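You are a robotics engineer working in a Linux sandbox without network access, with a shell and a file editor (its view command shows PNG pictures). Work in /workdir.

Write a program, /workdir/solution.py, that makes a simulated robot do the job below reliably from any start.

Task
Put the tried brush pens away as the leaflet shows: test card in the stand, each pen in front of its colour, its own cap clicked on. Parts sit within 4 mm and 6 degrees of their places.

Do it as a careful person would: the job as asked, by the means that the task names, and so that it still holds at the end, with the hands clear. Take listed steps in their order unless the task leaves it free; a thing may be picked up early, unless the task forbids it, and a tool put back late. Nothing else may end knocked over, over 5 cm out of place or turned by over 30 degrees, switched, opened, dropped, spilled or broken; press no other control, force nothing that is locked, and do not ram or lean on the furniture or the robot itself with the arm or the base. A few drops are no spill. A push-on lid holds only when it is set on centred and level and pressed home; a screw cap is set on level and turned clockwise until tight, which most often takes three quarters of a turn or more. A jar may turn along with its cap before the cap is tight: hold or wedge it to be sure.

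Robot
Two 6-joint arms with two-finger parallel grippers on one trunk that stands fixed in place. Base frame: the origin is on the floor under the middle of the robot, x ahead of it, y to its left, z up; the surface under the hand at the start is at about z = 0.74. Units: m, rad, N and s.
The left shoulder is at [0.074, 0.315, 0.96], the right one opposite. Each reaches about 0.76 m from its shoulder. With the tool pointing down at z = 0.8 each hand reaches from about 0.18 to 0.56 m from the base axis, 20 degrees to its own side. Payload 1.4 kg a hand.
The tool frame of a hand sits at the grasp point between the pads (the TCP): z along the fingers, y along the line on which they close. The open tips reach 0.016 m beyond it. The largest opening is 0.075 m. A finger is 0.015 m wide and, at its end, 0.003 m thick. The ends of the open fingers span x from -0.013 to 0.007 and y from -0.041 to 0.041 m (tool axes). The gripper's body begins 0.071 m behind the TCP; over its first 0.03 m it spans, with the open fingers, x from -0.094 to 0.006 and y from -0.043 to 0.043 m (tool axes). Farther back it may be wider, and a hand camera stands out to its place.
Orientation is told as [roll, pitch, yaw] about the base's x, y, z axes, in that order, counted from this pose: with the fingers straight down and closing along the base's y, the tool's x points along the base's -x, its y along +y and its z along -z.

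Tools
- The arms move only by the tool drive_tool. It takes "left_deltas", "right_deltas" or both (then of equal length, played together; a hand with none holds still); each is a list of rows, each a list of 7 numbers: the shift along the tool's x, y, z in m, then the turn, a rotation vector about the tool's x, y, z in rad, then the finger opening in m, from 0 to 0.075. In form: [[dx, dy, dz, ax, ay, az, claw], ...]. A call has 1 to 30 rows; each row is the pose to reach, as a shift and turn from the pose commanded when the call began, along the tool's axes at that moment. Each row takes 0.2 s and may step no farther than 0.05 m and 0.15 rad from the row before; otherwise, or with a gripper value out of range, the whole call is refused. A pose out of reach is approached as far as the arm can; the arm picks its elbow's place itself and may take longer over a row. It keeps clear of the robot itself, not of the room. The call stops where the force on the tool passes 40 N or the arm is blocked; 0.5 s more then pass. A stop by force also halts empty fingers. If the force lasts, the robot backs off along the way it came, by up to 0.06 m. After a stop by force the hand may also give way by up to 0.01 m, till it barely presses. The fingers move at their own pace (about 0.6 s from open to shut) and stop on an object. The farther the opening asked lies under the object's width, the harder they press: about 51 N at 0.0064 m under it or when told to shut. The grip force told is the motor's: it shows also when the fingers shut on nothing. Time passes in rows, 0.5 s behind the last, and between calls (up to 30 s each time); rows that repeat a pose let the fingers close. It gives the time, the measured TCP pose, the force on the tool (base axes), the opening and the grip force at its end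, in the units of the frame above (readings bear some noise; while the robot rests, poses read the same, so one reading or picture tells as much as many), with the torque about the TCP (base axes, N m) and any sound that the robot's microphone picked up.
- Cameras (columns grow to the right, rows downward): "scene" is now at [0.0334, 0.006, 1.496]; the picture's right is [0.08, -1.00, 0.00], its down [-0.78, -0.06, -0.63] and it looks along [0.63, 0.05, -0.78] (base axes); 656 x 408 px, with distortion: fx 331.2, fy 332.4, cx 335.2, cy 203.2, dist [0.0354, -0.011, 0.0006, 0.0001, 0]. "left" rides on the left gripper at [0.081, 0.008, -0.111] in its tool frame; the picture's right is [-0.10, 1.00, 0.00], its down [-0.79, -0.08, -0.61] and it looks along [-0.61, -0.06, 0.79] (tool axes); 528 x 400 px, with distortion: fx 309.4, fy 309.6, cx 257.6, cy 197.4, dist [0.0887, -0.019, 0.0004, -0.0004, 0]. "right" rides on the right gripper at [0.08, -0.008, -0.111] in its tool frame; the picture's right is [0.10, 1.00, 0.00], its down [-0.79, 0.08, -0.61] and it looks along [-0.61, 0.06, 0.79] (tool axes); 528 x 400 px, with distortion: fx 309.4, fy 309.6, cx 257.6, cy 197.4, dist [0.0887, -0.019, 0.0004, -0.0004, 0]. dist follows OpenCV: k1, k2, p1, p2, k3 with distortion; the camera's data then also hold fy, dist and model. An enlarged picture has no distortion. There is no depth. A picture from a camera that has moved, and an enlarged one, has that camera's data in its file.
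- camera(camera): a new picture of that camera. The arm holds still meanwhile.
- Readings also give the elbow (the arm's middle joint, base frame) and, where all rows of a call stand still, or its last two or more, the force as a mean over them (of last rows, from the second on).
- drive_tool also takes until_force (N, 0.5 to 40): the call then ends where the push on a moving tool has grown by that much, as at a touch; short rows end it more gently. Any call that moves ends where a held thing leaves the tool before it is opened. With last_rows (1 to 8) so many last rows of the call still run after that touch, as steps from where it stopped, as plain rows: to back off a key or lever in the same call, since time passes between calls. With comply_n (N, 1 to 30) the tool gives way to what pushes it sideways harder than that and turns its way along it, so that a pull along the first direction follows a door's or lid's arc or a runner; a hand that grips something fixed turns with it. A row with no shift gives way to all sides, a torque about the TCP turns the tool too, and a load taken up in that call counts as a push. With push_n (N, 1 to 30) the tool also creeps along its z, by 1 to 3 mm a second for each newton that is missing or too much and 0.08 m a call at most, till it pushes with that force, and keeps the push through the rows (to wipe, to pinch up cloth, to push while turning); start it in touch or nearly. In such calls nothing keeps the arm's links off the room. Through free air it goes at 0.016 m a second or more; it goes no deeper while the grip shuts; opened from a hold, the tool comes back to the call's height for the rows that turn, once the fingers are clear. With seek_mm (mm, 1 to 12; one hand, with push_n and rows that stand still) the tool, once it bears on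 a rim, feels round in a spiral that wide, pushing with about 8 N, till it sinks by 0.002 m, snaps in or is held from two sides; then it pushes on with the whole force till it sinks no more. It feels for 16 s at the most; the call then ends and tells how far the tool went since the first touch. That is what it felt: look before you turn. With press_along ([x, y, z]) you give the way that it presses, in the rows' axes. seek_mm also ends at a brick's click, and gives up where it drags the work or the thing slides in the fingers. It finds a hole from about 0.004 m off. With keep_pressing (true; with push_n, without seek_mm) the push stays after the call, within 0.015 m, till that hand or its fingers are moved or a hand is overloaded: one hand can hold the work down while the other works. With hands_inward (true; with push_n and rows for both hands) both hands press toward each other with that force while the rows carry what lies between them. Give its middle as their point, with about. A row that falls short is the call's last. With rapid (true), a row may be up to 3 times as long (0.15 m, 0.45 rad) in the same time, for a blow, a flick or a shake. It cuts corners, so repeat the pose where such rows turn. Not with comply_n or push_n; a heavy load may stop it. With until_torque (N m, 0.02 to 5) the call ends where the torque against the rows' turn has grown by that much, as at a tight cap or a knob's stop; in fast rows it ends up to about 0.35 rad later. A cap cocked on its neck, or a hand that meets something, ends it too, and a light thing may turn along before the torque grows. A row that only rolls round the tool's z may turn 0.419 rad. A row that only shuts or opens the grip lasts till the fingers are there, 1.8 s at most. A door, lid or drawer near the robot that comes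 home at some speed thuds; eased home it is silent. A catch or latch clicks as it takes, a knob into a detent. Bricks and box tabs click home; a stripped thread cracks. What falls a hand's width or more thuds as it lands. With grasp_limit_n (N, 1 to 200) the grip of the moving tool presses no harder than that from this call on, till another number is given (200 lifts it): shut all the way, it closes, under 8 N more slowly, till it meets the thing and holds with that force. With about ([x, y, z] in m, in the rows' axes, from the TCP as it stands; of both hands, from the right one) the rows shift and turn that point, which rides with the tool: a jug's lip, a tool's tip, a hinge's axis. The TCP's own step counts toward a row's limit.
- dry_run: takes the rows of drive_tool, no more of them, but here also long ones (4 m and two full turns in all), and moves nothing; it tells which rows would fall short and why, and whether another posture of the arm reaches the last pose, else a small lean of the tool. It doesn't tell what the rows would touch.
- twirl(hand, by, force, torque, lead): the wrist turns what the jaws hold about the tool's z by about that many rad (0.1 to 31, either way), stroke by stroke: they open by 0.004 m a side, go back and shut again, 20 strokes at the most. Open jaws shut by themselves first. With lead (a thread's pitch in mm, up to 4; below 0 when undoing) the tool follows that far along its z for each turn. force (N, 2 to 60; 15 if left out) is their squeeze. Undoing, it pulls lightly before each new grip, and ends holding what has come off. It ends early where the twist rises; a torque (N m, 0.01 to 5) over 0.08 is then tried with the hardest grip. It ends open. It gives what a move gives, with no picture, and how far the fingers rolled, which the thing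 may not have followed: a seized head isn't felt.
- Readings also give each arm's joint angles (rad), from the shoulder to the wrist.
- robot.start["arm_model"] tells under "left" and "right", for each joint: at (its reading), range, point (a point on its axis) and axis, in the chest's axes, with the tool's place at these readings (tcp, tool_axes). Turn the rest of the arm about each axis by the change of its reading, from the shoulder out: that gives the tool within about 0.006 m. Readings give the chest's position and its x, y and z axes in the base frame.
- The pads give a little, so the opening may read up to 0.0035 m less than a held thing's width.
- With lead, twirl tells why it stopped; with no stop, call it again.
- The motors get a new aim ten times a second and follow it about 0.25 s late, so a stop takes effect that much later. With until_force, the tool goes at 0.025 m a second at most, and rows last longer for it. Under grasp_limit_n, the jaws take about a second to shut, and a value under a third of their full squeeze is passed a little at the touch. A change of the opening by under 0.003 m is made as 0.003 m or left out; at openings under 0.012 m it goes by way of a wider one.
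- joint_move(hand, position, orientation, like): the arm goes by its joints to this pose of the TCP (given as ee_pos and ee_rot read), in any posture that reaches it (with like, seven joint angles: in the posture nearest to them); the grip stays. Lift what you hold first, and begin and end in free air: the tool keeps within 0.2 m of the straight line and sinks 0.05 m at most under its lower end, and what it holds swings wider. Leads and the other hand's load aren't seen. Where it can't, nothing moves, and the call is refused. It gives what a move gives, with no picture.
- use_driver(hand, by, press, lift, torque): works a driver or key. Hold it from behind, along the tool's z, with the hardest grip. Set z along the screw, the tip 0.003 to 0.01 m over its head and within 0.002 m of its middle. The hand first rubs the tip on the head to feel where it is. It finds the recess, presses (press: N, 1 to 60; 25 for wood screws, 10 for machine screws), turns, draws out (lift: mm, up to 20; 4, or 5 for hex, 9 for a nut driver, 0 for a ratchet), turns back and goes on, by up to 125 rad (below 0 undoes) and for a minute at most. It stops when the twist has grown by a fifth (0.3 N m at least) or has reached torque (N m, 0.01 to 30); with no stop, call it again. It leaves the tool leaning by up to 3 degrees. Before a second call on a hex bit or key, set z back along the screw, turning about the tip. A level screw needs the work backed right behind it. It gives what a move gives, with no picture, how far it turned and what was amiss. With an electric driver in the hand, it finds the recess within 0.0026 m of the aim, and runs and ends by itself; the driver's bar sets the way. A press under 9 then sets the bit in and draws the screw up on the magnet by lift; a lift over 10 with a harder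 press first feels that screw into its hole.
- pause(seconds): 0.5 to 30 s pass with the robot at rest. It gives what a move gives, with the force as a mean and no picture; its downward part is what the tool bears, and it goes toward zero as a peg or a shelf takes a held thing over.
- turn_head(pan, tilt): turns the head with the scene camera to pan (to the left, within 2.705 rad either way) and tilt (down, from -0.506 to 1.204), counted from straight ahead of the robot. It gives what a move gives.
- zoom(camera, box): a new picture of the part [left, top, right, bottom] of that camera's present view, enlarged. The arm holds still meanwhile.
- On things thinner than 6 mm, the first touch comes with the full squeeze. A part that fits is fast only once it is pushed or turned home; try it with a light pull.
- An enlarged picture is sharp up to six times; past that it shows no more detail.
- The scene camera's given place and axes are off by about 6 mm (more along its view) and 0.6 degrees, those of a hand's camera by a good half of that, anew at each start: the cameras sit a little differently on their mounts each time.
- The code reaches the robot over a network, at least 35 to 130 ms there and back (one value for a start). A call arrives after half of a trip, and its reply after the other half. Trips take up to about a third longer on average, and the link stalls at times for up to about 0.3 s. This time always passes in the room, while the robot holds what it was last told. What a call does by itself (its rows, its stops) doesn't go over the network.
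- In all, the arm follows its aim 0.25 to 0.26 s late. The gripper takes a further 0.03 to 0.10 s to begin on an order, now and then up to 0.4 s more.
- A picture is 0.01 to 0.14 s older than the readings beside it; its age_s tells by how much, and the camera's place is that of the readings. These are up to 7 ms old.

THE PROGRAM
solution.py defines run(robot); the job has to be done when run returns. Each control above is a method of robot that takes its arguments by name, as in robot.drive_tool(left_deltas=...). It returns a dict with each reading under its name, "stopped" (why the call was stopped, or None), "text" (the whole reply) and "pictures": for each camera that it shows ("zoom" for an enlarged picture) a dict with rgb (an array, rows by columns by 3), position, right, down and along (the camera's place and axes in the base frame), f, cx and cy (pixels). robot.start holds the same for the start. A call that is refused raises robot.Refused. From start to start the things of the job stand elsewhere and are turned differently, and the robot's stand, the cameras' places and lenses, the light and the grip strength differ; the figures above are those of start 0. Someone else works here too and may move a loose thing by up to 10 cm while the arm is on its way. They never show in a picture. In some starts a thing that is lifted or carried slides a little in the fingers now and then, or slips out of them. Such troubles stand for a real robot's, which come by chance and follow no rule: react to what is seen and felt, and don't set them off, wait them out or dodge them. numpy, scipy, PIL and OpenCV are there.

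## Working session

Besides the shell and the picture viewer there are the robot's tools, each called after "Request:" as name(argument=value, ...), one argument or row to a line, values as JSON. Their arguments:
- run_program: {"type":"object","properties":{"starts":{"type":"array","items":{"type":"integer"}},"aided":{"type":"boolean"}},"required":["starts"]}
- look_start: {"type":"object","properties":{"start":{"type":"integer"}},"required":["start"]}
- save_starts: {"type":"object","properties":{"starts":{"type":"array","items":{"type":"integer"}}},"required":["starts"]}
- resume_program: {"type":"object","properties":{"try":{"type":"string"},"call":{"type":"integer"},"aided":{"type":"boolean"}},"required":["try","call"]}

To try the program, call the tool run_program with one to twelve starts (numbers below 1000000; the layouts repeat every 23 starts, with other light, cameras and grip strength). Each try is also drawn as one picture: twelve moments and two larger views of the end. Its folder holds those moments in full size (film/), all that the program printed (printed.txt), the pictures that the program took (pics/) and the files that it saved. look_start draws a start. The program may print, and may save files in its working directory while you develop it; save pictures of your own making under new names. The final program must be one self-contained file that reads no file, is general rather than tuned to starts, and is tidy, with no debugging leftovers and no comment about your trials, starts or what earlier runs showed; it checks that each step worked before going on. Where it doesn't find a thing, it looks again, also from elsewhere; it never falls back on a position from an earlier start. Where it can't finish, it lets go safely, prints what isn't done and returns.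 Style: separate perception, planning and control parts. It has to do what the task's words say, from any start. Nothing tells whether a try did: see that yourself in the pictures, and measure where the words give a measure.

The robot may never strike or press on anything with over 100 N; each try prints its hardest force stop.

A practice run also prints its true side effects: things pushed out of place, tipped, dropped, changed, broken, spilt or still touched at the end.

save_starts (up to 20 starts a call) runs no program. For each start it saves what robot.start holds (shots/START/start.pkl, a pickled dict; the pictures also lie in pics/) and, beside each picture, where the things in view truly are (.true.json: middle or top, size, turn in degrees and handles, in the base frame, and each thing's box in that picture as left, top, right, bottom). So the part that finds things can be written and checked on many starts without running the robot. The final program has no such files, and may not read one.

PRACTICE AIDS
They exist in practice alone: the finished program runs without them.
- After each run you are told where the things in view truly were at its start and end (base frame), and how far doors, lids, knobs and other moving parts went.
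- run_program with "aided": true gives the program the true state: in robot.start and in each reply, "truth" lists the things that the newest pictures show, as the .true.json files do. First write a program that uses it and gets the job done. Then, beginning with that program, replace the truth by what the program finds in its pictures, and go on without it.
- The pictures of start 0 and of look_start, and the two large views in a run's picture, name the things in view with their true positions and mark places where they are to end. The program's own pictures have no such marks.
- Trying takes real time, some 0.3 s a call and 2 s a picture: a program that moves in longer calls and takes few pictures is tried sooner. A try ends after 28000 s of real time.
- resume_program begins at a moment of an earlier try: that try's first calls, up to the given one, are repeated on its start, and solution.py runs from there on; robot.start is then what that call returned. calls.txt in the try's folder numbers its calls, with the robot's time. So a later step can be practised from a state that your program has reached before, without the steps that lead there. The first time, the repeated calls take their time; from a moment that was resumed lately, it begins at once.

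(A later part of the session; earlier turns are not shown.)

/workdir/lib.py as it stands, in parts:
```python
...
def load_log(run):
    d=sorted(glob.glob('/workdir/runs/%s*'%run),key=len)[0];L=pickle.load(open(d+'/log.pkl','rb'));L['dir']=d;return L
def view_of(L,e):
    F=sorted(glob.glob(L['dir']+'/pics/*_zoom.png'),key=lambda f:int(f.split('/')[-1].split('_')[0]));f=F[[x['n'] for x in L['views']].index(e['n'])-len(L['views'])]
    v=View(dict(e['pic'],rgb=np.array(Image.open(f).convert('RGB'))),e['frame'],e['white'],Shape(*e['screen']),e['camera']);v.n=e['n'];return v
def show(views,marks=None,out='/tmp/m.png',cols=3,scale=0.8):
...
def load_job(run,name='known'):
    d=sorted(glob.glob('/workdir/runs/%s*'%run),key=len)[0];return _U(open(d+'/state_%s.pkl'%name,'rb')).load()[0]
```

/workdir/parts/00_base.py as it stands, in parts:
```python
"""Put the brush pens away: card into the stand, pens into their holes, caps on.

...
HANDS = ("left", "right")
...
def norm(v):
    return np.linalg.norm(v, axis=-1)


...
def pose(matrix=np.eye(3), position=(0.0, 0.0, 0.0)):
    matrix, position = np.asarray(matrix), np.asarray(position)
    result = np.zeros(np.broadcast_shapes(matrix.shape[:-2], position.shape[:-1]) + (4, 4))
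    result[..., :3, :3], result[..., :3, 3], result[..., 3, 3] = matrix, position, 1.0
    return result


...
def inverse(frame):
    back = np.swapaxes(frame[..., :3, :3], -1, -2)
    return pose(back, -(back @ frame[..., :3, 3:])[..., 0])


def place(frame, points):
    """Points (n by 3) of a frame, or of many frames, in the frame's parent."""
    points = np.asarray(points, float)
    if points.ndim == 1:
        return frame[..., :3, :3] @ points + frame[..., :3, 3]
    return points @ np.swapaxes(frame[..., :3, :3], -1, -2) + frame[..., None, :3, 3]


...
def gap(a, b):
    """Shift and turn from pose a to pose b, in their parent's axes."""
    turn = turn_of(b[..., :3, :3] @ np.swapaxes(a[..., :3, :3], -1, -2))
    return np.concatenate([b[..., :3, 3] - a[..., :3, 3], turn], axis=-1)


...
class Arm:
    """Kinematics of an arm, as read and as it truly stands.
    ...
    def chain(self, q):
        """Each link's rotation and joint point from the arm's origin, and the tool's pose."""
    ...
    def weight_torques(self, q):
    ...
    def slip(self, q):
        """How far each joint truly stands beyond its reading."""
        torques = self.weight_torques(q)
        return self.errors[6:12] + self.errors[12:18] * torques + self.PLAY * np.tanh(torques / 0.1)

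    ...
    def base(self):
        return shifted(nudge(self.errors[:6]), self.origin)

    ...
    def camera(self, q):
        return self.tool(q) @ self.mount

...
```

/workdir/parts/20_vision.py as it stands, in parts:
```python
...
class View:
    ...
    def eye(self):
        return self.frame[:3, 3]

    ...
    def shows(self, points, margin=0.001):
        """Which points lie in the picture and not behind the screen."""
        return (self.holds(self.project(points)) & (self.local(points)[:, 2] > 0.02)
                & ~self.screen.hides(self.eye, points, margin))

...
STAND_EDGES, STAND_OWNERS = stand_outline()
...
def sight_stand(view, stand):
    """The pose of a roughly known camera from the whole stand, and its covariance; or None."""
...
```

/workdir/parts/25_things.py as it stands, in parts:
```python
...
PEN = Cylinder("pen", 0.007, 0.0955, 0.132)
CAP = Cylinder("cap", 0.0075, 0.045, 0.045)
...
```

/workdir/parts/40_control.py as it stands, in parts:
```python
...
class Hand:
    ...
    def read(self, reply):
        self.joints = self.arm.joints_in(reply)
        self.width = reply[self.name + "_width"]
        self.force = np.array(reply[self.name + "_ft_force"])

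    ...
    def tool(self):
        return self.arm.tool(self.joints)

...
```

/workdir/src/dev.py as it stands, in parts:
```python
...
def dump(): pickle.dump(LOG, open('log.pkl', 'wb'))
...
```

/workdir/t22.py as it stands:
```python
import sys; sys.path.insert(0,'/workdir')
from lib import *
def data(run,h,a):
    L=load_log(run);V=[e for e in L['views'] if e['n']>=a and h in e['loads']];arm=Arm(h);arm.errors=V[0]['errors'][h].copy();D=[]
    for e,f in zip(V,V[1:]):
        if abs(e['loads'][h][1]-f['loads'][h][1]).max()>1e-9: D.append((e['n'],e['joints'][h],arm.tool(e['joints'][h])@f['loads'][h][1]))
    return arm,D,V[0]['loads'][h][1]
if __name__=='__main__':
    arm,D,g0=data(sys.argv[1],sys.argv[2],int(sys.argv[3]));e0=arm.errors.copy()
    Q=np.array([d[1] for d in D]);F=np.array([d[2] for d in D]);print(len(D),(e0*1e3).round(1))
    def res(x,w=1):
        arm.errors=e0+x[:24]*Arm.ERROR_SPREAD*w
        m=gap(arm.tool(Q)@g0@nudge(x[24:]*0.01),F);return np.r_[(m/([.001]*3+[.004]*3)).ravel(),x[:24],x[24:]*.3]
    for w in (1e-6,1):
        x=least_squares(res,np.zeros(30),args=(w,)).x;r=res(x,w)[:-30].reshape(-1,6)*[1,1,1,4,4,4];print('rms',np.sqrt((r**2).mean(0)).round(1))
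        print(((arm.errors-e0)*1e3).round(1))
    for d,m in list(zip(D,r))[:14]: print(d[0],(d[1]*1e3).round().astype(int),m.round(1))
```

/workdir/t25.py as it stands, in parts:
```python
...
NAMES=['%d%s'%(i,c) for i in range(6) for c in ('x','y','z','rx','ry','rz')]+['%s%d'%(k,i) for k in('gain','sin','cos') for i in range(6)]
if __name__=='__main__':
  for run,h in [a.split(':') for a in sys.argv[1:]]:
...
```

View /tmp/m.png

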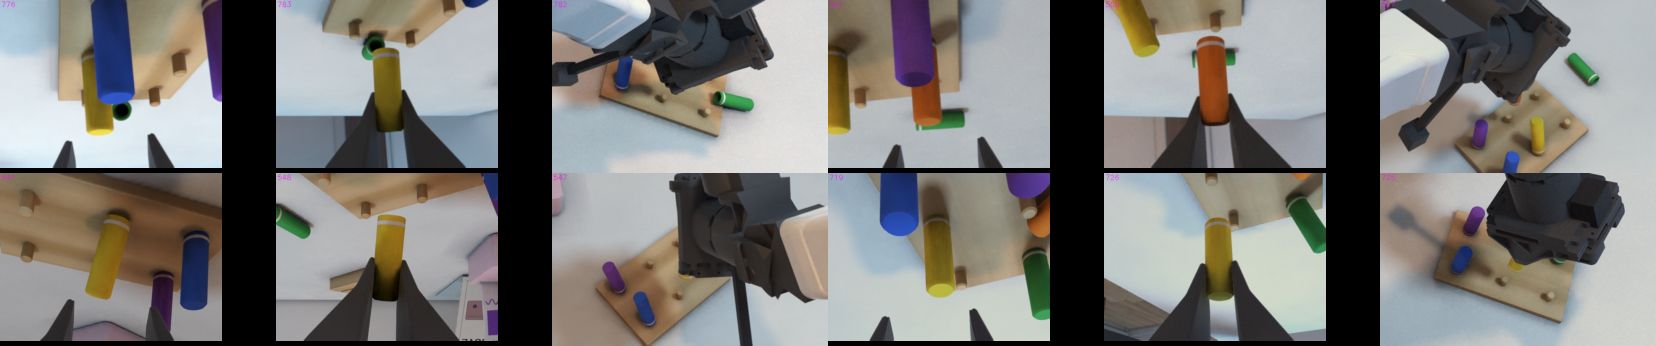

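```bash
cd /workdir && awk '{n=substr($1,2)+0} n>=585 && n<=660' runs/024_start477/notes.txt | grep -v " stand \|state" | cut -c1-140 | head -24; echo; awk '{n=substr($1,2)+0} n>=425 && n<=600' runs/024_start471/notes.txt | grep -v " stand \|state" | cut -c1-140 | head -44
```

```text
#586 1074s seek blue cap 0.89 err[ 13  -5 -17] tilt 80.6/22
#586 1074s seek purple cap 1.02 err[-1 -4  7] tilt 1.9/23
#589 1080s   seen True (array([-2.3, -6. ,  0.2]), 'err[-6 -9  7] tilt 4.3/23')
#591 1082s   seen True (array([ 0.1,  0.2, -0.3]), 'err[ -5 -10   7] tilt 1.5/23')
#591 1082s pick purple cap right 0.13 phi-150 s22 0.033 dip 61
#593 1088s   close_in right miss [-1.2  0.6 -1. ]
#597 1093s   grip phi-150 s24 -> phi-150 s26 2 0.59 err[-2 -6  4] tilt 2.2/19
#597 1093s mount right 0.07 phi-150 s26
#607 0s   sight r1.8:9/46 s0.5:8/27 l2.0:14/48 2 [  4.   -0.7  19.    0.1 294.1  -0. ] err[ -6   0 -15] tilt 16.6/19
#607 0s SETBACK the purple cap does not show in the right hand 
#607 0s mount right 0.07 phi-150 s26
#615 0s   sight r1.8:9/46 s0.5:7/28 l2.0:16/46 2 [  3.9  -0.6  18.8   0.2 310.7  -0.1] err[ -6  -1 -14] tilt 17.6/19
#615 0s SETBACK the purple cap does not show in the right hand 
#615 0s mount right 0.07 phi-150 s26
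#623 0s   sight r1.8:9/46 s0.5:10/20 l1.6:4/34 2 [ 6.2 -2.1 18.9  1.2 51.  -0.5] err[ -5  -2 -14] tilt 2.7/19
#623 0s SETBACK the purple cap does not show in the right hand 
#623 0s mount right 0.07 phi-150 s26
#631 0s   sight r1.8:8/46 s0.5:6/27 l2.0:14/44 2 [  3.7  -1.2  20.3   0.9 310.5  -0.6] err[ -5   0 -15] tilt 17.6/19
#631 0s SETBACK the purple cap does not show in the right hand 
#631 0s DONE purple cap False ([0.592, -0.074, 0.912], 19)
#651 1163s seek blue cap 1.75 err[1 0 1] tilt 1.0/0
#653 1166s seek purple cap 1.90 err[ 2 -3  0] tilt 92.0/90
#657 1175s   seen True (array([ 2. , -7.8,  1.9]), 'err[ 3 -7  3] tilt 0.4/0')
#657 1175s pick blue cap right 0.15 phi-135 s35 0.033 dip 45

#429 0s   sight r1.8:45/71 s4.1:0/0 l0.3:31/82 2 [ -2.3  -1.3  -0.2   0.4 -25.2  -1. ] err[ -1 -41   1] tilt 2.8/2
#432 714s   down [ 1.2 11.9  0.6] [-2.3 11.7 -8.5] [-4.1 -6.9  5.5]
#440 0s   sight r1.8:35/71 s4.1:0/0 l0.3:30/82 2 [ 0.3  0.5  0.6 -0.4  8.   1.1] err[  1 -42   2] tilt 2.4/2
#443 726s   down [ 0.1 11.6 -1. ] [-3.5 11.3 -9. ] [-1.8 -2.1  5.7]
#451 0s   sight r1.8:38/72 s4.1:0/0 l0.3:29/82 2 [ 0.9  0.1 -0.4  0.2  1.4 -0.5] err[  0 -41   2] tilt 2.5/2
#454 738s   down [ 0.6 12.2  1.2] [-3.5 12.3 -8.3] [-0.6  0.1  6.9]
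#462 0s   sight r1.8:38/71 s4.1:0/0 l0.3:29/80 2 [-0.4  0.1 -0.1  0.1 -0.9 -0.3] err[  0 -42   2] tilt 3.2/3
#465 750s   down [ 1.7 10.8  2.8] [-1.9 10.8 -7.2] [-5.4 -6.   5.2]
#473 0s   sight r1.8:27/72 s4.1:0/0 l0.3:29/82 2 [-0.8 -0.3  0.5 -0.6 -2.4  1.8] err[  0 -42   1] tilt 2.5/2
#476 762s   down [-1.4 11.1 -1.6] [-3.9 11.6 -9.1] [-0.6 -3.1  4.2]
#484 0s   sight r1.8:38/72 s4.1:0/0 l0.3:33/82 2 [ 1.1  0.1 -0.7 -0.3  5.4  0.9] err[ -1 -41   2] tilt 2.3/2
#487 774s   down [-1.1 10.9 -1.4] [ -4.1  10.3 -11.4] [-2.1 -2.5  5.7]
#495 0s   sight r1.8:31/71 s4.1:0/0 l0.3:28/80 2 [-1.3  0.   0.6  0.4  5.9 -1.1] err[  0 -41   3] tilt 2.5/2
#498 786s   down [ 0.  10.3  2. ] [-1.8 10.4 -7.7] [-4.  -5.   4.9]
#506 0s   sight r1.8:37/71 s4.1:0/0 l0.3:29/81 2 [ 0.8  0.2 -0.7 -0.5 -7.4  1.4] err[  0 -41   2] tilt 2.6/2
#509 799s   down [-1.5 11.2 -2.6] [ -4.8  11.1 -12.3] [-2.1 -3.8  5.8]
#510 801s SETBACK the yellow pen does not go into its place 
#511 803s mount right 0.00 phi-109 s84
#519 0s   sight r1.8:39/71 s4.1:0/0 l0.3:37/82 2 [-0.3 -0.5  0.2  0.4  1.6 -0.9] err[  0 -41   2] tilt 2.3/2
#522 816s   down [ 3.  11.5  1.2] [-1.  12.3 -7.2] [-3.4 -2.4  6.5]
#530 0s   sight r1.8:44/71 s4.1:0/0 l0.3:28/81 2 [ 0.3  0.3  0.   0.3  1.7 -1.1] err[  0 -42   2] tilt 2.7/2
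#533 828s   down [ 1.3 11.5  2.8] [-1.2 11.7 -7.1] [-2.9 -1.4  5.6]
#541 0s   sight r1.8:36/71 s4.1:0/0 l0.3:29/81 2 [ 0.1  0.3 -0.1 -0.6  0.6  1.8] err[  0 -41   2] tilt 2.5/2
#544 840s   down [ 0.  11.9  1.2] [-2.7 11.7 -8.5] [-4.8 -5.5  5.5]
#552 0s   sight r1.8:39/71 s4.1:0/0 l0.3:27/80 2 [ -0.    0.1   0.4   0.5 -10.1  -1.5] err[  0 -42   2] tilt 3.6/3
#555 853s   down [ 1.  10.5  1.1] [-0.4 10.9 -6.7] [-2.8 -2.1  5.6]
#563 0s   sight r1.8:39/71 s4.1:0/0 l0.3:30/81 2 [-0.8 -0.3 -0.1 -0.6 14.1  1.8] err[  0 -41   2] tilt 1.9/2
#566 865s   down [-0.1 10.9 -0.5] [-3.8 10.9 -8.3] [-4.4 -5.4  4.8]
#574 0s   sight r1.8:40/71 s4.1:0/0 l0.3:27/80 2 [ 0.9 -0.  -0.2 -0.2 -2.1  0.7] err[  0 -41   2] tilt 2.6/2
#577 877s   down [-0.8 11.4 -0.5] [-4.6 11.  -9. ] [-0.9 -1.3  5. ]
#585 0s   sight r1.8:28/73 s4.1:0/0 l0.3:30/83 2 [ 1.3  0.3 -0.8 -0.9 22.8  2.6] err[ -1 -39   5] tilt 1.2/2
#588 889s   down [ 0.1 10.   1.9] [-3.1  9.2 -9.6] [-1.9 -2.8  5.7]
#596 0s   sight r1.8:25/72 s4.1:0/0 l0.3:23/79 2 [ -2.1   0.3   2.4   0.  -39.1  -0.2] err[  0 -43  -3] tilt 4.3/3
#596 0s SETBACK the yellow pen does not show in the right hand 
#597 896s mount right 0.00 phi-108 s86
```

```bash
cd /workdir && for r in 480 463 469; do echo $r; grep "mount\| down \|DONE\|SETBACK" runs/024_start$r/notes.txt | awk '/mount/{m=$4" "$5" "$6" "$7} / down /{k++} /DONE|SETBACK/{if(k>2)print $1,$3,$4,$5,m,k; k=0}'; done; awk '{n=substr($1,2)+0} n>=270 && n<=385' runs/024_start480/notes.txt | grep -v " stand \|state" | cut -d' ' -f1,3- | cut -c1-140 | head -26
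```

```text
480
#363 SETBACK the yellow right 0.00 phi-121 s81 8
#652 SETBACK the red left 0.54 phi-119 s41 8
#957 SETBACK the blue right 0.23 phi-135 s29 8
#997 DONE blue cap right 0.23 phi-136 s29 3
463
#502 DONE blue pen right 0.00 phi-135 s79 4
#626 DONE purple pen right 0.00 phi-135 s83 8
#719 DONE red cap left 0.61 phi-134 s41 4
#882 DONE green cap left 0.36 phi-135 s39 3
469
#633 DONE blue pen right 0.31 phi-101 s82 16
#271   grip phi-42 s47 -> phi-42 s41 2 0.65 err[ 6 -1 -3] tilt 51.0/47
#274   close_in right miss [0.6 0.8 0.6]
#280   grip phi-120 s81 -> phi-121 s81 2 0.65 err[ 5 -1  1] tilt 50.5/51
#280 mount right 0.00 phi-121 s81
#288   sight r1.8:50/66 s0.6:0/0 l0.3:58/77 1 [-0.7 -0.6 -0.8 -4.4 -3.4  7.6] err[2 0 1] tilt 0.6/1
#290   down [ 0.9 -0.3  1.1] [-2.6  3.2 -5.6] [-1.6  2.3  6.8]
#298   sight r1.8:50/65 s0.5:0/0 l0.3:60/79 1 [ 1.9 -0.1  0.7 -1.1  4.4  1.8] err[ 3 -2  0] tilt 1.4/2
#300   down [ 1.  -0.5  1.6] [-6.4 -3.1 -5.7] [-0.2  0.5  4.4]
#308   sight r1.8:42/66 s0.6:0/0 l0.3:56/77 1 [-1.4 -0.1 -0.2 -0.6 -2.1  1. ] err[ 3 -2  1] tilt 2.2/3
#310   down [ 0.8 -0.5  1. ] [-5.  -1.6 -6.8] [0.9 2.1 5.2]
#318   sight r1.8:51/65 s0.5:0/0 l0.3:57/79 1 [ 1.1  0.1  0.5 -0.4  4.6  0.6] err[ 3 -3  0] tilt 0.8/1
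#320   down [0.9 0.3 0.7] [-5.5 -3.1 -5.4] [-3.8 -3.3  4.2]
#328   sight r1.8:42/67 s0.6:0/0 l0.3:55/77 1 [-1.1 -0.2 -0.5  0.6 -2.7 -0.9] err[ 3 -2  0] tilt 1.7/2
#330   down [ 0.2 -1.1  1.5] [-4.3 -2.7 -6.4] [-2.6 -2.3  4.6]
#338   sight r1.8:46/66 s0.6:0/0 l0.3:57/78 1 [ 0.2  0.  -0.  -0.   1.3  0. ] err[ 2 -1  1] tilt 1.0/1
#340   down [1.4 0.5 0.6] [-6.3 -2.9 -6.5] [-1.8 -0.2  4.5]
#348   sight r1.8:42/67 s0.6:0/0 l0.3:56/77 1 [-0.1 -0.1 -0.  -0.1  0.3  0.2] err[ 2 -1  1] tilt 1.9/2
#351   down [2.6 1.8 4.9] [-5.4 -2.  -6.7] [-0.9 -0.4  5. ]
#359   sight r1.8:44/67 s0.5:0/0 l0.3:57/79 1 [ 0.4  0.2  0.4 -0.1  4.1  0.2] err[ 4 -2  0] tilt 1.1/1
#362   down [0.8 0.9 1.6] [-5.  -0.9 -6.4] [-0.1  0.7  4.8]
#363 SETBACK the yellow pen does not go into its place 
#364 mount right 0.00 phi-120 s81
#373   sight r1.8:43/66 s0.5:0/0 l0.3:62/77 1 [-1.1  0.  -1.   0.5 -1.1 -0.9] err[ 2 -2  1] tilt 0.3/0
#375   down [ 0.2 -0.9 -0.5] [-0.1  0.   0.3] [-1.4 -1.1  0.1]
#376   deep 2.6 [-0.2 -0.9  1.6]
#378   left ([0.631, 0.002, 0.817], 0)
```

```bash
cd /workdir && awk '{n=substr($1,2)+0} n>=440 && n<=635' runs/024_start469/notes.txt | grep "sight\|mount" | cut -d' ' -f1,3- | cut -c1-130 | sed -n '1,3p;9,12p;17,19p'; cat > a.py <<'EOF'
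from lib import *
import re
Vs=[];M=[]
for r,n in (('024_start480',288),('024_start469',0),('024_start463',560),('024_start480',600)):
    L=load_log(r)
    ns=[int(l.split()[0][1:]) for l in open(L['dir']+'/notes.txt') if ' sight ' in l]
    n=min(k for k in ns if k>=(n or 500)); print(r,n,[l[:130] for l in open(L['dir']+'/notes.txt') if l.startswith('#%d '%n)])
    st=sorted([int(re.findall(r'state_(\d+)',f)[0]) for f in glob.glob(L['dir']+'/state_*.pkl')]); job=load_job(r,str(max(s for s in st if s<n)))
    for e in L['views']:
        if n-3<e['n']<=n and e['camera']!='scene': Vs.append(view_of(L,e)); M.append(place(job.stand,STAND_EDGES[0]))
show(Vs,lambda k,v:[(M[k][v.shows(M[k])],(0,255,0))],cols=4,scale=0.7)
EOF
python3 a.py
```

```text
#449   sight r1.8:56/61 s4.1:0/0 l0.4:54/74 1 [  1.2  -0.1  -0.7   0.2 114.4  -0.4] err[  1 -85   2] tilt 7.4/8
#449 mount right 0.01 phi-104 s80
#457   sight r1.8:53/62 s4.1:0/0 l0.3:62/76 1 [ 1.3  0.2 -0.1 -0.5 32.1  2.4] err[  0 -86   2] tilt 4.2/4
#526   sight r1.8:55/64 s3.0:0/0 l0.3:65/83 1 [ 1.8  0.1  0.1  0.  31.7 -0. ] err[  2 -86   1] tilt 3.8/4
#537   sight r1.8:52/63 s4.1:0/0 l0.3:59/78 1 [ -1.4  -0.2  -0.8   1.4 120.7  -4.8] err[  2 -86   1] tilt 7.2/7
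#537 mount right 0.09 phi-101 s84
#547   sight r1.8:54/70 s4.1:0/0 l0.4:17/62 2 [-2.5 -1.   0.2  0.2  4.2 -0.6] err[ -1 -82   2] tilt 2.6/2
#594   sight r1.8:33/70 s0.7:0/0 l0.3:54/69 2 [-0.2 -0.1 -0.  -0.1  0.8  0.8] err[1 0 2] tilt 2.9/3
#605   sight r1.8:37/70 s0.7:0/0 l0.3:55/69 1 [-0.4  0.1  0.4 -0.3 -7.   1.4] err[ 1 -1  2] tilt 3.0/3
#616   sight r1.8:46/70 s0.7:0/0 l0.3:54/68 1 [ 0.6  0.3 -0.1  0.   0.2 -0.1] err[1 0 1] tilt 0.5/1
024_start480 288 ['#288 0s   sight r1.8:50/66 s0.6:0/0 l0.3:58/77 1 [-0.7 -0.6 -0.8 -4.4 -3.4  7.6] err[2 0 1] tilt 0.6/1\n']
024_start469 507 ['#507 0s   sight r1.8:54/65 s2.9:0/0 l0.3:58/82 1 [-0.1 -0.  -0.8 -0.8 48.   1.5] err[  1 -86   1] tilt 4.4/4\n']
024_start463 569 ['#569 0s   sight r0.5:54/71 s0.4:21/27 l0.4:26/75 2 [ 1.6 -0.7 -3.3 -0.   6.3  0.2] err[-6  0  6] tilt 2.0/3\n']
024_start480 608 ['#608 0s   sight l1.8:44/47 s0.5:2/27 r2.0:23/34 2 [ 0.1 -0.   0.  -0.1 -5.1  0.2] err[ -9 -14   6] tilt 1.0/1\n']
```

View /tmp/m.png

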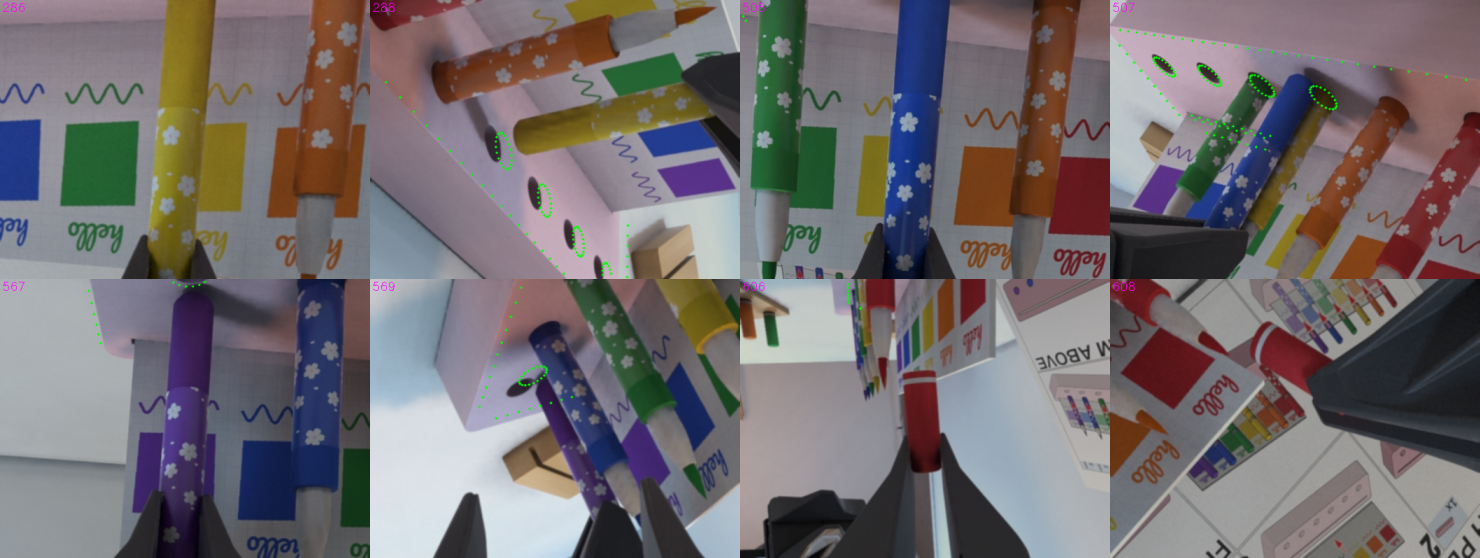

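```bash
cd /workdir && sed -n '/^class Arm/,/def inverse_kinematics/p' parts/00_base.py; sed -n '/^def most_telling/,$p' parts/30_paths.py; head -c 1500 t26.py
```

```text
class Arm:
    """Kinematics of an arm, as read and as it truly stands.

    Joints: yaw, shoulder, elbow, wrist pitch, wrist yaw, roll. The errors are those of
    the base (6), the joints' zeros (6), their sag per N m (6) and the camera's mount (6).
    """

    JOINT_AXES = (2, 1, 1, 1, 2, 0)
    LINKS = np.array([[0, 0, 0], [0.02, 0, 0], [0, 0, 0.264], [0.245, 0, 0.06],
                      [0.074, 0, 0], [0, 0, 0]])
    FLANGE = np.array([0.1663, 0.0, -0.044])
    STRAIGHT_ELBOW = math.atan2(0.06, 0.245)
    LEAST_BEND = 0.1
    LOW = np.array([-2.2, -1.536, STRAIGHT_ELBOW + 0.09, -1.536, -1.536, -2.059])
    HIGH = np.array([2.2, 2.059, 3.054, 1.536, 1.536, 2.059])
    MASSES = np.array([1.47, 0.98, 0.47, 0.4, 0.7])
    USUAL_ERRORS = np.r_[np.zeros(12), 0, 0.001, 0.0003, 0.0085, 0.0095, 0.009, np.zeros(6)]
    STIFFNESS = np.array([350.0, 350.0, 350.0, 13.0, 14.0, 15.0])
    PLAY = np.array([0.0, 0.0, 0.0, 0.0025, 0.0025, 0.0025])
    ERROR_SPREAD = np.r_[[0.014] * 3, [0.015] * 3, 0.02, 0.02, 0.02, 0.05, 0.05, 0.05,
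                         1e-6, 0.0004, 0.0006, 0.002, 0.003, 0.002, [0.002] * 3, [0.005] * 3]

    def __init__(self, hand):
        self.hand = hand
        self.side = 1.0 if hand == "left" else -1.0
        self.origin = np.array([0.06, 0.3 * self.side, 0.96])
        self.errors = self.USUAL_ERRORS.copy()
        side = self.side
        self.given_mount = squared_up(pose(
            [[-0.0976 * side, -0.7869, -0.6094], [0.9952, -0.0773 * side, -0.0597 * side],
             [0.0, -0.6123, 0.7906]], [0.0805, 0.0077 * side, -0.1104]))

    # ---- as read

    def chain(self, q):
        """Each link's rotation and joint point from the arm's origin, and the tool's pose."""
        q = np.asarray(q, float) - [0, 0, math.pi / 2, 0, 0, 0]
        matrix, point = np.eye(3), np.zeros(q.shape[:-1] + (3,))
        matrices, points = [], []
        for i, axis in enumerate(self.JOINT_AXES):
            point = point + matrix @ self.LINKS[i]
            matrix = matrix @ about(axis, q[..., i])
            matrices.append(matrix)
            points.append(point)
        tool = pose(matrix @ TOOL_AHEAD, point + matrix @ self.FLANGE)
        return np.stack(matrices, -3), np.stack(points, -2), tool

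    def joint_axes(self, matrices):
        return np.stack([matrices[..., i, :, a] for i, a in enumerate(self.JOINT_AXES)], -2)

    def read_pose(self, q):
        return shifted(self.chain(q)[2], self.origin)

    def jacobian(self, q, point=(0.0, 0.0, 0.0)):
        """How a point of the tool shifts and turns with each joint (6 by 6)."""
        matrices, points, tool = self.chain(q)
        directions = self.joint_axes(matrices)
        return np.hstack([np.cross(directions, place(tool, point) - points), directions]).T

    def joints_in(self, reply):
        """The joint angles of a reply, sharpened with its finer tool pose."""
        j, side = reply[self.hand + "_joint angles"], self.side
        q = np.array([-side * j[0], j[1], j[3], j[4], side * (j[5] - math.pi / 2), -side * j[6]])
        weights = np.array([3.0, 3.0, 3.0, 1.0, 1.0, 1.0])
        miss = weights * gap(self.read_pose(q), reported_pose(reply, self.hand))
        matrix = weights[:, None] * self.jacobian(q)
        return q + np.linalg.solve(matrix.T @ matrix + np.eye(6), matrix.T @ miss)

    def joint_list(self, q):
        """Joint angles in the robot's own order and signs."""
        side = self.side
        return [float(v) for v in (-side * q[0], q[1], 0.0, q[2], q[3],
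                                   math.pi / 2 + side * q[4], -side * q[5])]

    def inverse_kinematics(self, tool):
def most_telling(arm, taken, options, stand):
    """The option whose sighting of the stand adds most to those taken about the arm's errors."""
    q, kept = np.vstack([np.reshape(taken, (-1, 6)), options]), arm.errors
    stands = inverse(arm.camera(q)) @ stand
    slopes = []
    for step in np.diag(Arm.ERROR_SPREAD) * 0.01:
        arm.errors = kept + step
        slopes.append(gap(stand, arm.camera(q) @ stands) / 0.01)
    arm.errors = kept
    slopes = np.stack(slopes, -1) / np.array([0.0006] * 3 + [0.003] * 3)[:, None]
    known, new = slopes[:len(taken)].reshape(-1, len(kept)), slopes[len(taken):]
    unknown = np.linalg.inv(np.eye(len(kept)) + known.T @ known)
    return int(np.argmax(np.linalg.slogdet(np.eye(6) + new @ unknown @ np.swapaxes(new, 1, 2))[1]))
from t22 import *
exec(open('t23.py').read().split('for run,h')[0])
for run,h in [a.split(':') for a in sys.argv[1:]]:
    L=load_log(run);a=[int(l.split()[0][1:]) for l in open(L['dir']+'/notes.txt') if ' mount ' in l][0]
    arm,D,g0=data(run,h,a);D=D[1:];Q=np.array([d[1] for d in D]);F=np.array([d[2] for d in D]);Pn=pose(position=pinched_at(g0)*[0,1,1])
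    def res(x,Q2): return (gap(np.eye(4),inverse(arm.tool(Q2)@g0@Pn@nudge(x[:6]))@F@Pn)/[.001,.0015,.0015,.1,.003,.003])
    for j in range(6):
        o=[]
        for b in (0,.002,.004,.006,.008,.012,.016,.024):
            S=states(L,h,j,b);Q2=Q.copy();Q2[:,j]+=[at(S,d[0]) for d in D]
            s=least_squares(lambda x:res(x,Q2).ravel(),np.zeros(6));o.append('%.1f'%(2*s.cost/len(Q)/5))
        print(run,j,*o)
    # free yaw per sighting
    s=least_squares(lambda x:np.r_[res(x,Q+np.outer(x[6:],np.eye(6)[0])).ravel(),x[6:]/.05],np.zeros(6+len(Q)));print('free yaw',round(2*s.cost/len(Q)/4,1))
    for d,v in list(zip(D,s.x[6:]))[:20]: print(d[0],(d[1]*1e3).round().astype(int),round(v*1e3,1))
```

```bash
cd /workdir && cat > t29.py <<'EOF'
from lib import *
import re
def data(r):
    L=load_log(r); notes=open(L['dir']+'/notes.txt').read().split('\n')
    st=sorted([int(re.findall(r'state_(\d+)',f)[0]) for f in glob.glob(L['dir']+'/state_*.pkl')]); job=load_job(r,str(st[0]))
    S=[x for e in L['views'][:30] for x in e['truth'] if 'stand' in x['name']][0]
    W=pose(np.eye(3),np.array(S['centre'])+[-0.0178,0,0.02])@inverse(job.stand)
    gs=[int(l.split()[0][1:]) for l in notes if '  grip ' in l and float(l.split('->')[1].split()[3 if 'phi' in l else 5])>0.75]
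    ss=[int(l.split()[0][1:]) for l in notes if ' sight ' in l or '  grip ' in l or 'close_in' in l]
    D={h:[] for h in HANDS}; cal={h:[] for h in HANDS}
    for h in HANDS:
        for e in L['views']:
            if e['camera']==h and e['n']<st[0]-15 and len(cal[h])<7:
                v=view_of(L,e); arm=job.rig.hands[h].arm; v.frame=arm.camera(e['joints'][h]); s=sight_stand(v,job.stand)
                if s: cal[h].append((e['joints'][h],*s))
        for g in gs:
            nxt=min([s for s in ss if s>g],default=1e9); own=[e for e in L['views'] if e['n']==g and e['camera']==h and h in e['loads']]
            es=[e for e in L['views'] if g<e['n']<=nxt and h in e['loads']]
            if not own or not es or es[0]['loads'][h][0]=='card': continue
            name,grip=es[0]['loads'][h]; kind=PEN if 'pen' in name else CAP
            for e in own+es[-1:]:
                T=[x for x in e['truth'] if x['name']==name.replace(' pen',' brush pen').replace(' cap',' pen cap')]
                if T: D[h].append((e['n'],e['joints'][h],place(grip,[0,0,kind.length/2]),place(inverse(W),T[0]['centre'])))
    return job,D,cal
if __name__=='__main__':
  for r in sys.argv[1:]:
    job,D,cal=data(r); pickle.dump(({h:job.rig.hands[h].arm.errors for h in HANDS},D,cal),open('/tmp/d_%s.pkl'%r,'wb'))
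    for h in HANDS:
        arm=job.rig.hands[h].arm; Q,P,T=(np.array([d[i] for d in D[h]]) for i in (1,2,3))
        def res(): M=arm.tool(Q); return (M[:,:3,:3]@P[...,None])[...,0]+M[:,:3,3]-T
        r0=res(); x0=(arm.errors-Arm.USUAL_ERRORS)/Arm.ERROR_SPREAD
        J,F,C=(np.array(p) for p in zip(*cal[h])); wh=np.linalg.inv(np.linalg.cholesky(C+np.diag(np.array([.0006]*3+[.002]*3)**2)))
        def f(x):
            arm.errors=Arm.USUAL_ERRORS+x*Arm.ERROR_SPREAD
            return np.r_[(wh@gap(np.eye(4),inverse(F)@arm.camera(J))[...,None]).ravel(),res().ravel()/.0015,x]
        x=least_squares(f,x0,loss='soft_l1',f_scale=2).x; c=f(x)[:len(J)*6]; r1=res()
        print(r[-3:],h[0],len(Q),'before',np.percentile(norm(r0)*1e3,[50,90,100]).round(1),'after',np.percentile(norm(r1)*1e3,[50,90,100]).round(1),'cal',c.std().round(2),'dx',abs(x-x0).max().round(1),abs(x-x0).argmax())
EOF
OMP_NUM_THREADS=1 python3 t29.py 024_start{480,463,461,465,466,470,475,477} 021_start{250,231}
```

```text
480 l 10 before [ 3.4  7.3 21.9] after [ 2.5  5.9 21.2] cal 2.04 dx 0.6 13
480 r 18 before [2.7 5.  8. ] after [1.6 4.5 8.7] cal 0.99 dx 0.5 20
463 l 16 before [ 9.3 15.7 16.4] after [ 7.  13.5 17.1] cal 3.14 dx 1.8 16
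463 r 10 before [4.5 7.3 9.4] after [3.8 6.3 8.3] cal 1.89 dx 0.4 20
461 l 20 before [3.3 4.1 5.1] after [2.  3.1 4.1] cal 0.91 dx 0.8 16
461 r 22 before [2.1 3.5 4.4] after [1.6 3.2 3.8] cal 0.8 dx 0.4 13
465 l 20 before [3.3 6.6 8.5] after [3.  6.5 8.1] cal 0.76 dx 0.6 14
465 r 22 before [2.2 3.  3.5] after [1.4 2.2 2.8] cal 0.82 dx 0.3 16
466 l 24 before [2.  2.9 3.4] after [1.7 2.5 3. ] cal 0.77 dx 0.4 13
466 r 12 before [2.1 3.4 3.6] after [1.8 2.3 2.7] cal 0.67 dx 0.3 16
470 l 10 before [2.5 3.4 3.6] after [2.  2.6 2.7] cal 0.65 dx 0.4 14
470 r 20 before [2.4 3.7 5.3] after [1.7 2.6 4.7] cal 0.82 dx 0.5 23
475 l 18 before [ 4.9  8.4 10.5] after [3.5 7.6 9.5] cal 1.86 dx 0.9 8
475 r 20 before [2.3 2.9 3.7] after [1.4 2.4 2.5] cal 0.73 dx 0.4 23
477 l 16 before [3.  5.  5.8] after [2.3 3.1 5.6] cal 1.73 dx 0.7 16
477 r 16 before [4.4 6.7 7. ] after [3.5 4.8 6.7] cal 2.17 dx 0.8 7
250 l 12 before [3.4 4.8 7.9] after [1.9 3.9 7.3] cal 2.92 dx 0.5 16
250 r 16 before [2.8 4.2 8.6] after [2.  3.4 8.2] cal 1.89 dx 0.5 23
231 l 22 before [2.8 6.  7. ] after [2.6 4.8 6.8] cal 0.82 dx 0.7 14
231 r 22 before [2.6 3.6 3.8] after [2.  2.8 3.1] cal 0.69 dx 0.4 16
```

```bash
cd /workdir && sed -n '/# ---- as it truly/,$p' parts/00_base.py; cat t23.py | head -20
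```

```text
    # ---- as it truly stands

    def weight_torques(self, q):
        matrices, points, tool = self.chain(q)
        middles = np.concatenate([(points[..., 1:4, :] + points[..., 2:5, :]) / 2, points[..., 4:5, :],
                                  place(tool, [[-0.035, 0.0, -0.09]])], -2)
        weights = 9.81 * np.cumsum(self.MASSES[::-1])[::-1]
        moments = 9.81 * np.flip(np.cumsum(np.flip(middles * self.MASSES[:, None], -2), -2), -2)
        levers = moments - weights[:, None] * points[..., 1:, :]
        torques = dot(np.cross(levers, -UP), self.joint_axes(matrices)[..., 1:, :])
        return np.concatenate([np.zeros(torques.shape[:-1] + (1,)), torques], -1)

    def slip(self, q):
        """How far each joint truly stands beyond its reading."""
        torques = self.weight_torques(q)
        return self.errors[6:12] + self.errors[12:18] * torques + self.PLAY * np.tanh(torques / 0.1)

    @property
    def base(self):
        return shifted(nudge(self.errors[:6]), self.origin)

    @property
    def mount(self):
        return self.given_mount @ nudge(self.errors[18:])

    def tool(self, q):
        return self.base @ self.chain(q + self.slip(q))[2]

    def camera(self, q):
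        return self.tool(q) @ self.mount

    def strain(self, q, point, force):
        """How far beyond q the joints must be told to go for a point of the tool to push."""
        return (force @ self.jacobian(q, point)[:3]) * (1 / self.STIFFNESS + self.USUAL_ERRORS[12:18])

    def solve(self, tool):
        """The readings at which the tool truly has a pose, and how much room is left.

        The room is the least distance to a joint's end in rad; it is negative out of reach.
        """
        true, spare = self.inverse_kinematics(inverse(self.base) @ tool)
        q = true - self.slip(true)
        room = np.minimum(np.minimum(q, true) - self.LOW, self.HIGH - np.maximum(q, true)).min(-1)
        return q, np.where(spare > 0, room, np.minimum(room, 5 * spare))
from t22 import *
def states(L,h,j,b):
    out={};l=None
    C={c['n']:c for c in L['calls']}
    for s in L['sends']:
        if s['hand']!=h: continue
        for v in list(s['rows'][:,j])+[s['q'][j]]:
            l=v if l is None else np.clip(l,v-b,v+b)
        out[s['n']]=l-s['q'][j]
    return out
def at(S,n): return S[max(k for k in S if k<=n)]
for run,h in [a.split(':') for a in sys.argv[1:]]:
    L=load_log(run);a=[int(l.split()[0][1:]) for l in open(L['dir']+'/notes.txt') if ' mount ' in l][0]
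    arm,D,g0=data(run,h,a);e0=arm.errors.copy();Q=np.array([d[1] for d in D]);F=np.array([d[2] for d in D]);o=[]
    for b in (0,.002,.004,.006,.008,.010,.012,.015):
        S=states(L,h,0,b);Q2=Q.copy();Q2[:,0]+=[at(S,d[0]) for d in D]
        def res(x): return (gap(arm.tool(Q2)@g0@nudge(x*0.01),F)/([.001]*3+[.004]*3)).ravel()
        r=res(least_squares(res,np.zeros(6)).x).reshape(-1,6)
        o.append('%.0f: %.1f'%(b*1e3,np.sqrt((r[:,:3]**2).sum(1).mean())))
    print(run,h,len(D),' | '.join(o))
```

```bash
cd /workdir && cat > t30.py <<'EOF'
from lib import *
def direction(L,h,b=0.004):
    out={};l=None
    for s in L['sends']:
        if s['hand']!=h: continue
        for v in list(s['rows'])+[s['q']]:
            l=v if l is None else np.clip(l,v-b,v+b)
        out[s['n']]=(l-s['q'])/b
    return out
def at(S,n): return S[max(k for k in S if k<=n)]
sets=[]
for f in sorted(glob.glob('/tmp/d_02*.pkl')):
    r=f[7:-4]; E,D,cal=pickle.load(open(f,'rb')); L=load_log(r)
    for h in HANDS:
        S=direction(L,h,0.015); J,F,C=(np.array(p) for p in zip(*cal[h])); N,Q,P,T=(np.array([d[i] for d in D[h]]) for i in range(4))
        nj=[[e['n'] for e in L['views'] if (e['joints'][h]==j).all()][0] for j in J]
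        sets.append(dict(name=r[-3:]+h[0],h=h,e=E[h],J=J,F=F,wh=np.linalg.inv(np.linalg.cholesky(C+np.diag(np.array([.0006]*3+[.002]*3)**2))),Q=Q,P=P,T=T,dir=np.array([at(S,n) for n in [*nj,*N]])))
pickle.dump(sets,open('/tmp/sets.pkl','wb'))
EOF
cat > t31.py <<'EOF'
from lib import *
sets=pickle.load(open('/tmp/sets.pkl','rb'))
def fit(s,feats,sp=0.02,pw=1/.002):
    arm=Arm(s['h']); A=np.vstack([s['J'],s['Q']]); k=len(s['J']); X=feats(arm,A,s)
    def f(x):
        arm.errors=Arm.USUAL_ERRORS+x[:24]*Arm.ERROR_SPREAD
        M=arm.base@arm.chain(A+arm.slip(A)+(X*x[24:].reshape(-1,1,6)*sp).sum(0))[2]
        return np.r_[(s['wh']@gap(np.eye(4),inverse(s['F'])@M[:k]@arm.mount)[...,None]).ravel(),pw*((M[k:,:3,:3]@s['P'][...,None])[...,0]+M[k:,:3,3]-s['T']).ravel(),x]
    r=least_squares(f,np.r_[(s['e']-Arm.USUAL_ERRORS)/Arm.ERROR_SPREAD,np.zeros(len(X)*6)],max_nfev=8); return 2*r.cost,r.x[24:]*sp,r.fun
F=dict(none=lambda a,A,s:np.zeros((1,*A.shape)),gain=lambda a,A,s:(A-A.mean(0))[None],sin=lambda a,A,s:np.array([np.sin(A),np.cos(A)]),sin2=lambda a,A,s:np.array([np.sin(2*A),np.cos(2*A)]),
  play=lambda a,A,s:np.tanh(a.weight_torques(A)/0.1)[None],hyst=lambda a,A,s:s['dir'][None])
if __name__=='__main__':
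  print(' '*6,*['%5s'%s['name'] for s in sets])
  for n,f in F.items():
    R=[fit(s,f) for s in sets]; print('%6s'%n,*['%5.0f'%r[0] for r in R])
    if n in('hyst','play'):
        for j in range(6): print('    q%d'%j,*['%5.1f'%(r[1][j]*1e3) for r in R])
EOF
OMP_NUM_THREADS=1 python3 t30.py && OMP_NUM_THREADS=1 python3 t31.py
```

```text
        231l  231r  250l  250r  461l  461r  463l  463r  465l  465r  466l  466r  470l  470r  475l  475r  477l  477r  480l  480r
  none   102    52   346   185    64    51   676   243   119    50    53    36    38    76   241    45   153   244   307    86
  gain    95    46   320   172    55    50   574   200   105    44    51    30    37    73   219    43   144   224   292    74
   sin    90    45   262   159    47    46   525   171   100    44    41    29    34    70   205    40   116   207   240    69
  sin2    90    46   236   158    43    45   514   167    94    45    41    30    33    70   181    38   121   206   212    68
  play   101    49   252   178    64    51   654   235   112    49    51    34    36    75   231    42   139   235   263    80
    q0   0.0  -0.0   0.0   0.0   0.0   0.0  -0.0  -0.0   0.0  -0.0   0.0  -0.0   0.0  -0.0  -0.0  -0.0   0.0  -0.0   0.0  -0.0
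    q1  -4.3   3.5  -6.2   0.2   0.4   0.8  -1.2 -10.3  -7.9  -3.1   4.2   0.9   4.1  -1.1 -16.3   0.7   2.2  -0.7  -6.0   2.7
    q2  -0.2  -1.9   4.2   4.5   6.7  -0.0  -0.3  -8.6  -0.2   1.8   4.0   8.8  -0.1  -1.0 -13.2   4.0  -2.2  31.6   0.8   3.3
    q3  -1.6   1.0 -10.4  -9.6  -0.1  -0.5   1.8  22.4   3.2  -3.1  -2.1  -2.8  -3.0  -1.4  -4.9  -4.4  -2.8  -3.4  -9.4  -3.4
    q4  -1.3   2.6 -15.9  -4.6   0.5   0.7   7.1  -2.5  -3.8  -0.2  -1.0  -0.6   2.4  -1.3  -5.1   0.2   3.8   0.2 -11.1  -2.9
    q5  -0.8  -3.0   4.5  -4.5  -1.1   0.7   8.7  -4.1   3.7  -1.9   1.4  -4.8  -0.9  -1.3  -2.7  -2.7  -7.3  -6.4   3.2  -8.1
  hyst    84    44   240   161    37    38   520   196   101    34    40    27    32    58   203    33   111   208   256    70
    q0   2.0   1.5   4.6   1.7   2.6   1.9   7.6   3.6   2.4   1.7   1.8   1.6   1.2   2.3   2.7   1.9   2.8   2.5   2.8   1.7
    q1  -1.0   1.5   1.5   1.6   0.8   1.2  -0.3   0.2  -0.2   0.9   1.3   2.3   1.7   0.7  -0.8   1.2  -1.2  -1.8   0.9   2.1
    q2  -2.1   0.3  -1.5   0.7   0.6   0.6   3.0   2.3  -0.9   1.1   0.2   1.8  -0.0   0.5  -0.3   0.3   1.9  -1.4  -1.2   1.8
    q3  -1.2  -0.0  -1.3   0.6  -0.6  -0.4  -1.8   0.4   0.4   2.9  -0.9   0.5  -1.0  -0.1  -6.5  -0.3  -0.0  -3.9   0.4   3.8
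    q4   1.2  -0.1  -7.7   5.5   0.8   3.5  16.3   7.1   5.3   0.4   1.9   0.1   1.8   1.2   4.0   0.0   7.4  11.1  -8.2  14.1
    q5   1.8  -0.9   5.8   5.0   4.0   0.0   2.0   0.9   4.0   0.6   3.9   0.6  -1.1   1.3   1.3   2.3   3.4  -3.2   5.3   0.4
```

```bash
cd /workdir; ls; wc -l parts/*; cat build.sh; cat ed.py
```

```text
V0.pkl
__pycache__
a.py
b.py
build.sh
calls.py
e1.py
e10.py
e11.py
e12.py
e13.py
e14.py
e2.py
e3.py
e4.py
e5.py
e6.py
e7.py
e8.py
e9.py
ed.py
fitm.py
fitm2.py
g0.py
g1.py
geo.py
geo2.py
hull.py
k0.py
lag.py
lib.py
mock.py
mont.py
ov.py
p.py
parts
pics
runs
sfm.py
shots
sim.py
solution.py
src
stands0.json
start0
sync.py
t1.py
t10.py
t11.py
t12.py
t13.py
t14.py
t15.py
t16.py
t17.py
t17b.py
t18.py
t19.py
t19b.py
t2.py
t20.py
t21.py
t22.py
t23.py
t24.py
t25.py
t26.py
t27.py
t28.py
t29.py
t3.py
t30.py
t31.py
t4.py
t5.py
t6.py
t7.py
t8.py
t9.py
t9b.py
tr.py
tr2.py
truths.py
world.py
   308 parts/00_base.py
   169 parts/10_shapes.py
   384 parts/20_vision.py
   342 parts/25_things.py
   124 parts/30_paths.py
   406 parts/35_plans.py
   206 parts/40_control.py
   341 parts/50_setup.py
   477 parts/60_job.py
  2757 total
#!/bin/bash
# build.sh [experiment.py] [watchdog seconds]: dev build; build.sh final: the plain program (lines ending in #D dropped)
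cd /workdir
if [ "$1" = final ]; then cat parts/*.py | grep -v '#D$' > solution.py; else
{ cat parts/*.py; sed "s/WATCH/${2:-1500}/" src/dev.py; [ -n "$1" ] && cat $1; } > solution.py; fi
python3 -m py_compile solution.py
def sub(f,a,b,n=1):
    f='/workdir/parts/'+f; s=open(f).read(); assert s.count(a)>=1,(f,a); open(f,'w').write(s.replace(a,b) if n==0 else s.replace(a,b,n))
def cut(f,a,b,new):
    f='/workdir/parts/'+f; s=open(f).read(); i=s.index(a); j=s.index(b,i+1) if b else len(s); open(f,'w').write(s[:i]+new+s[j:])
```

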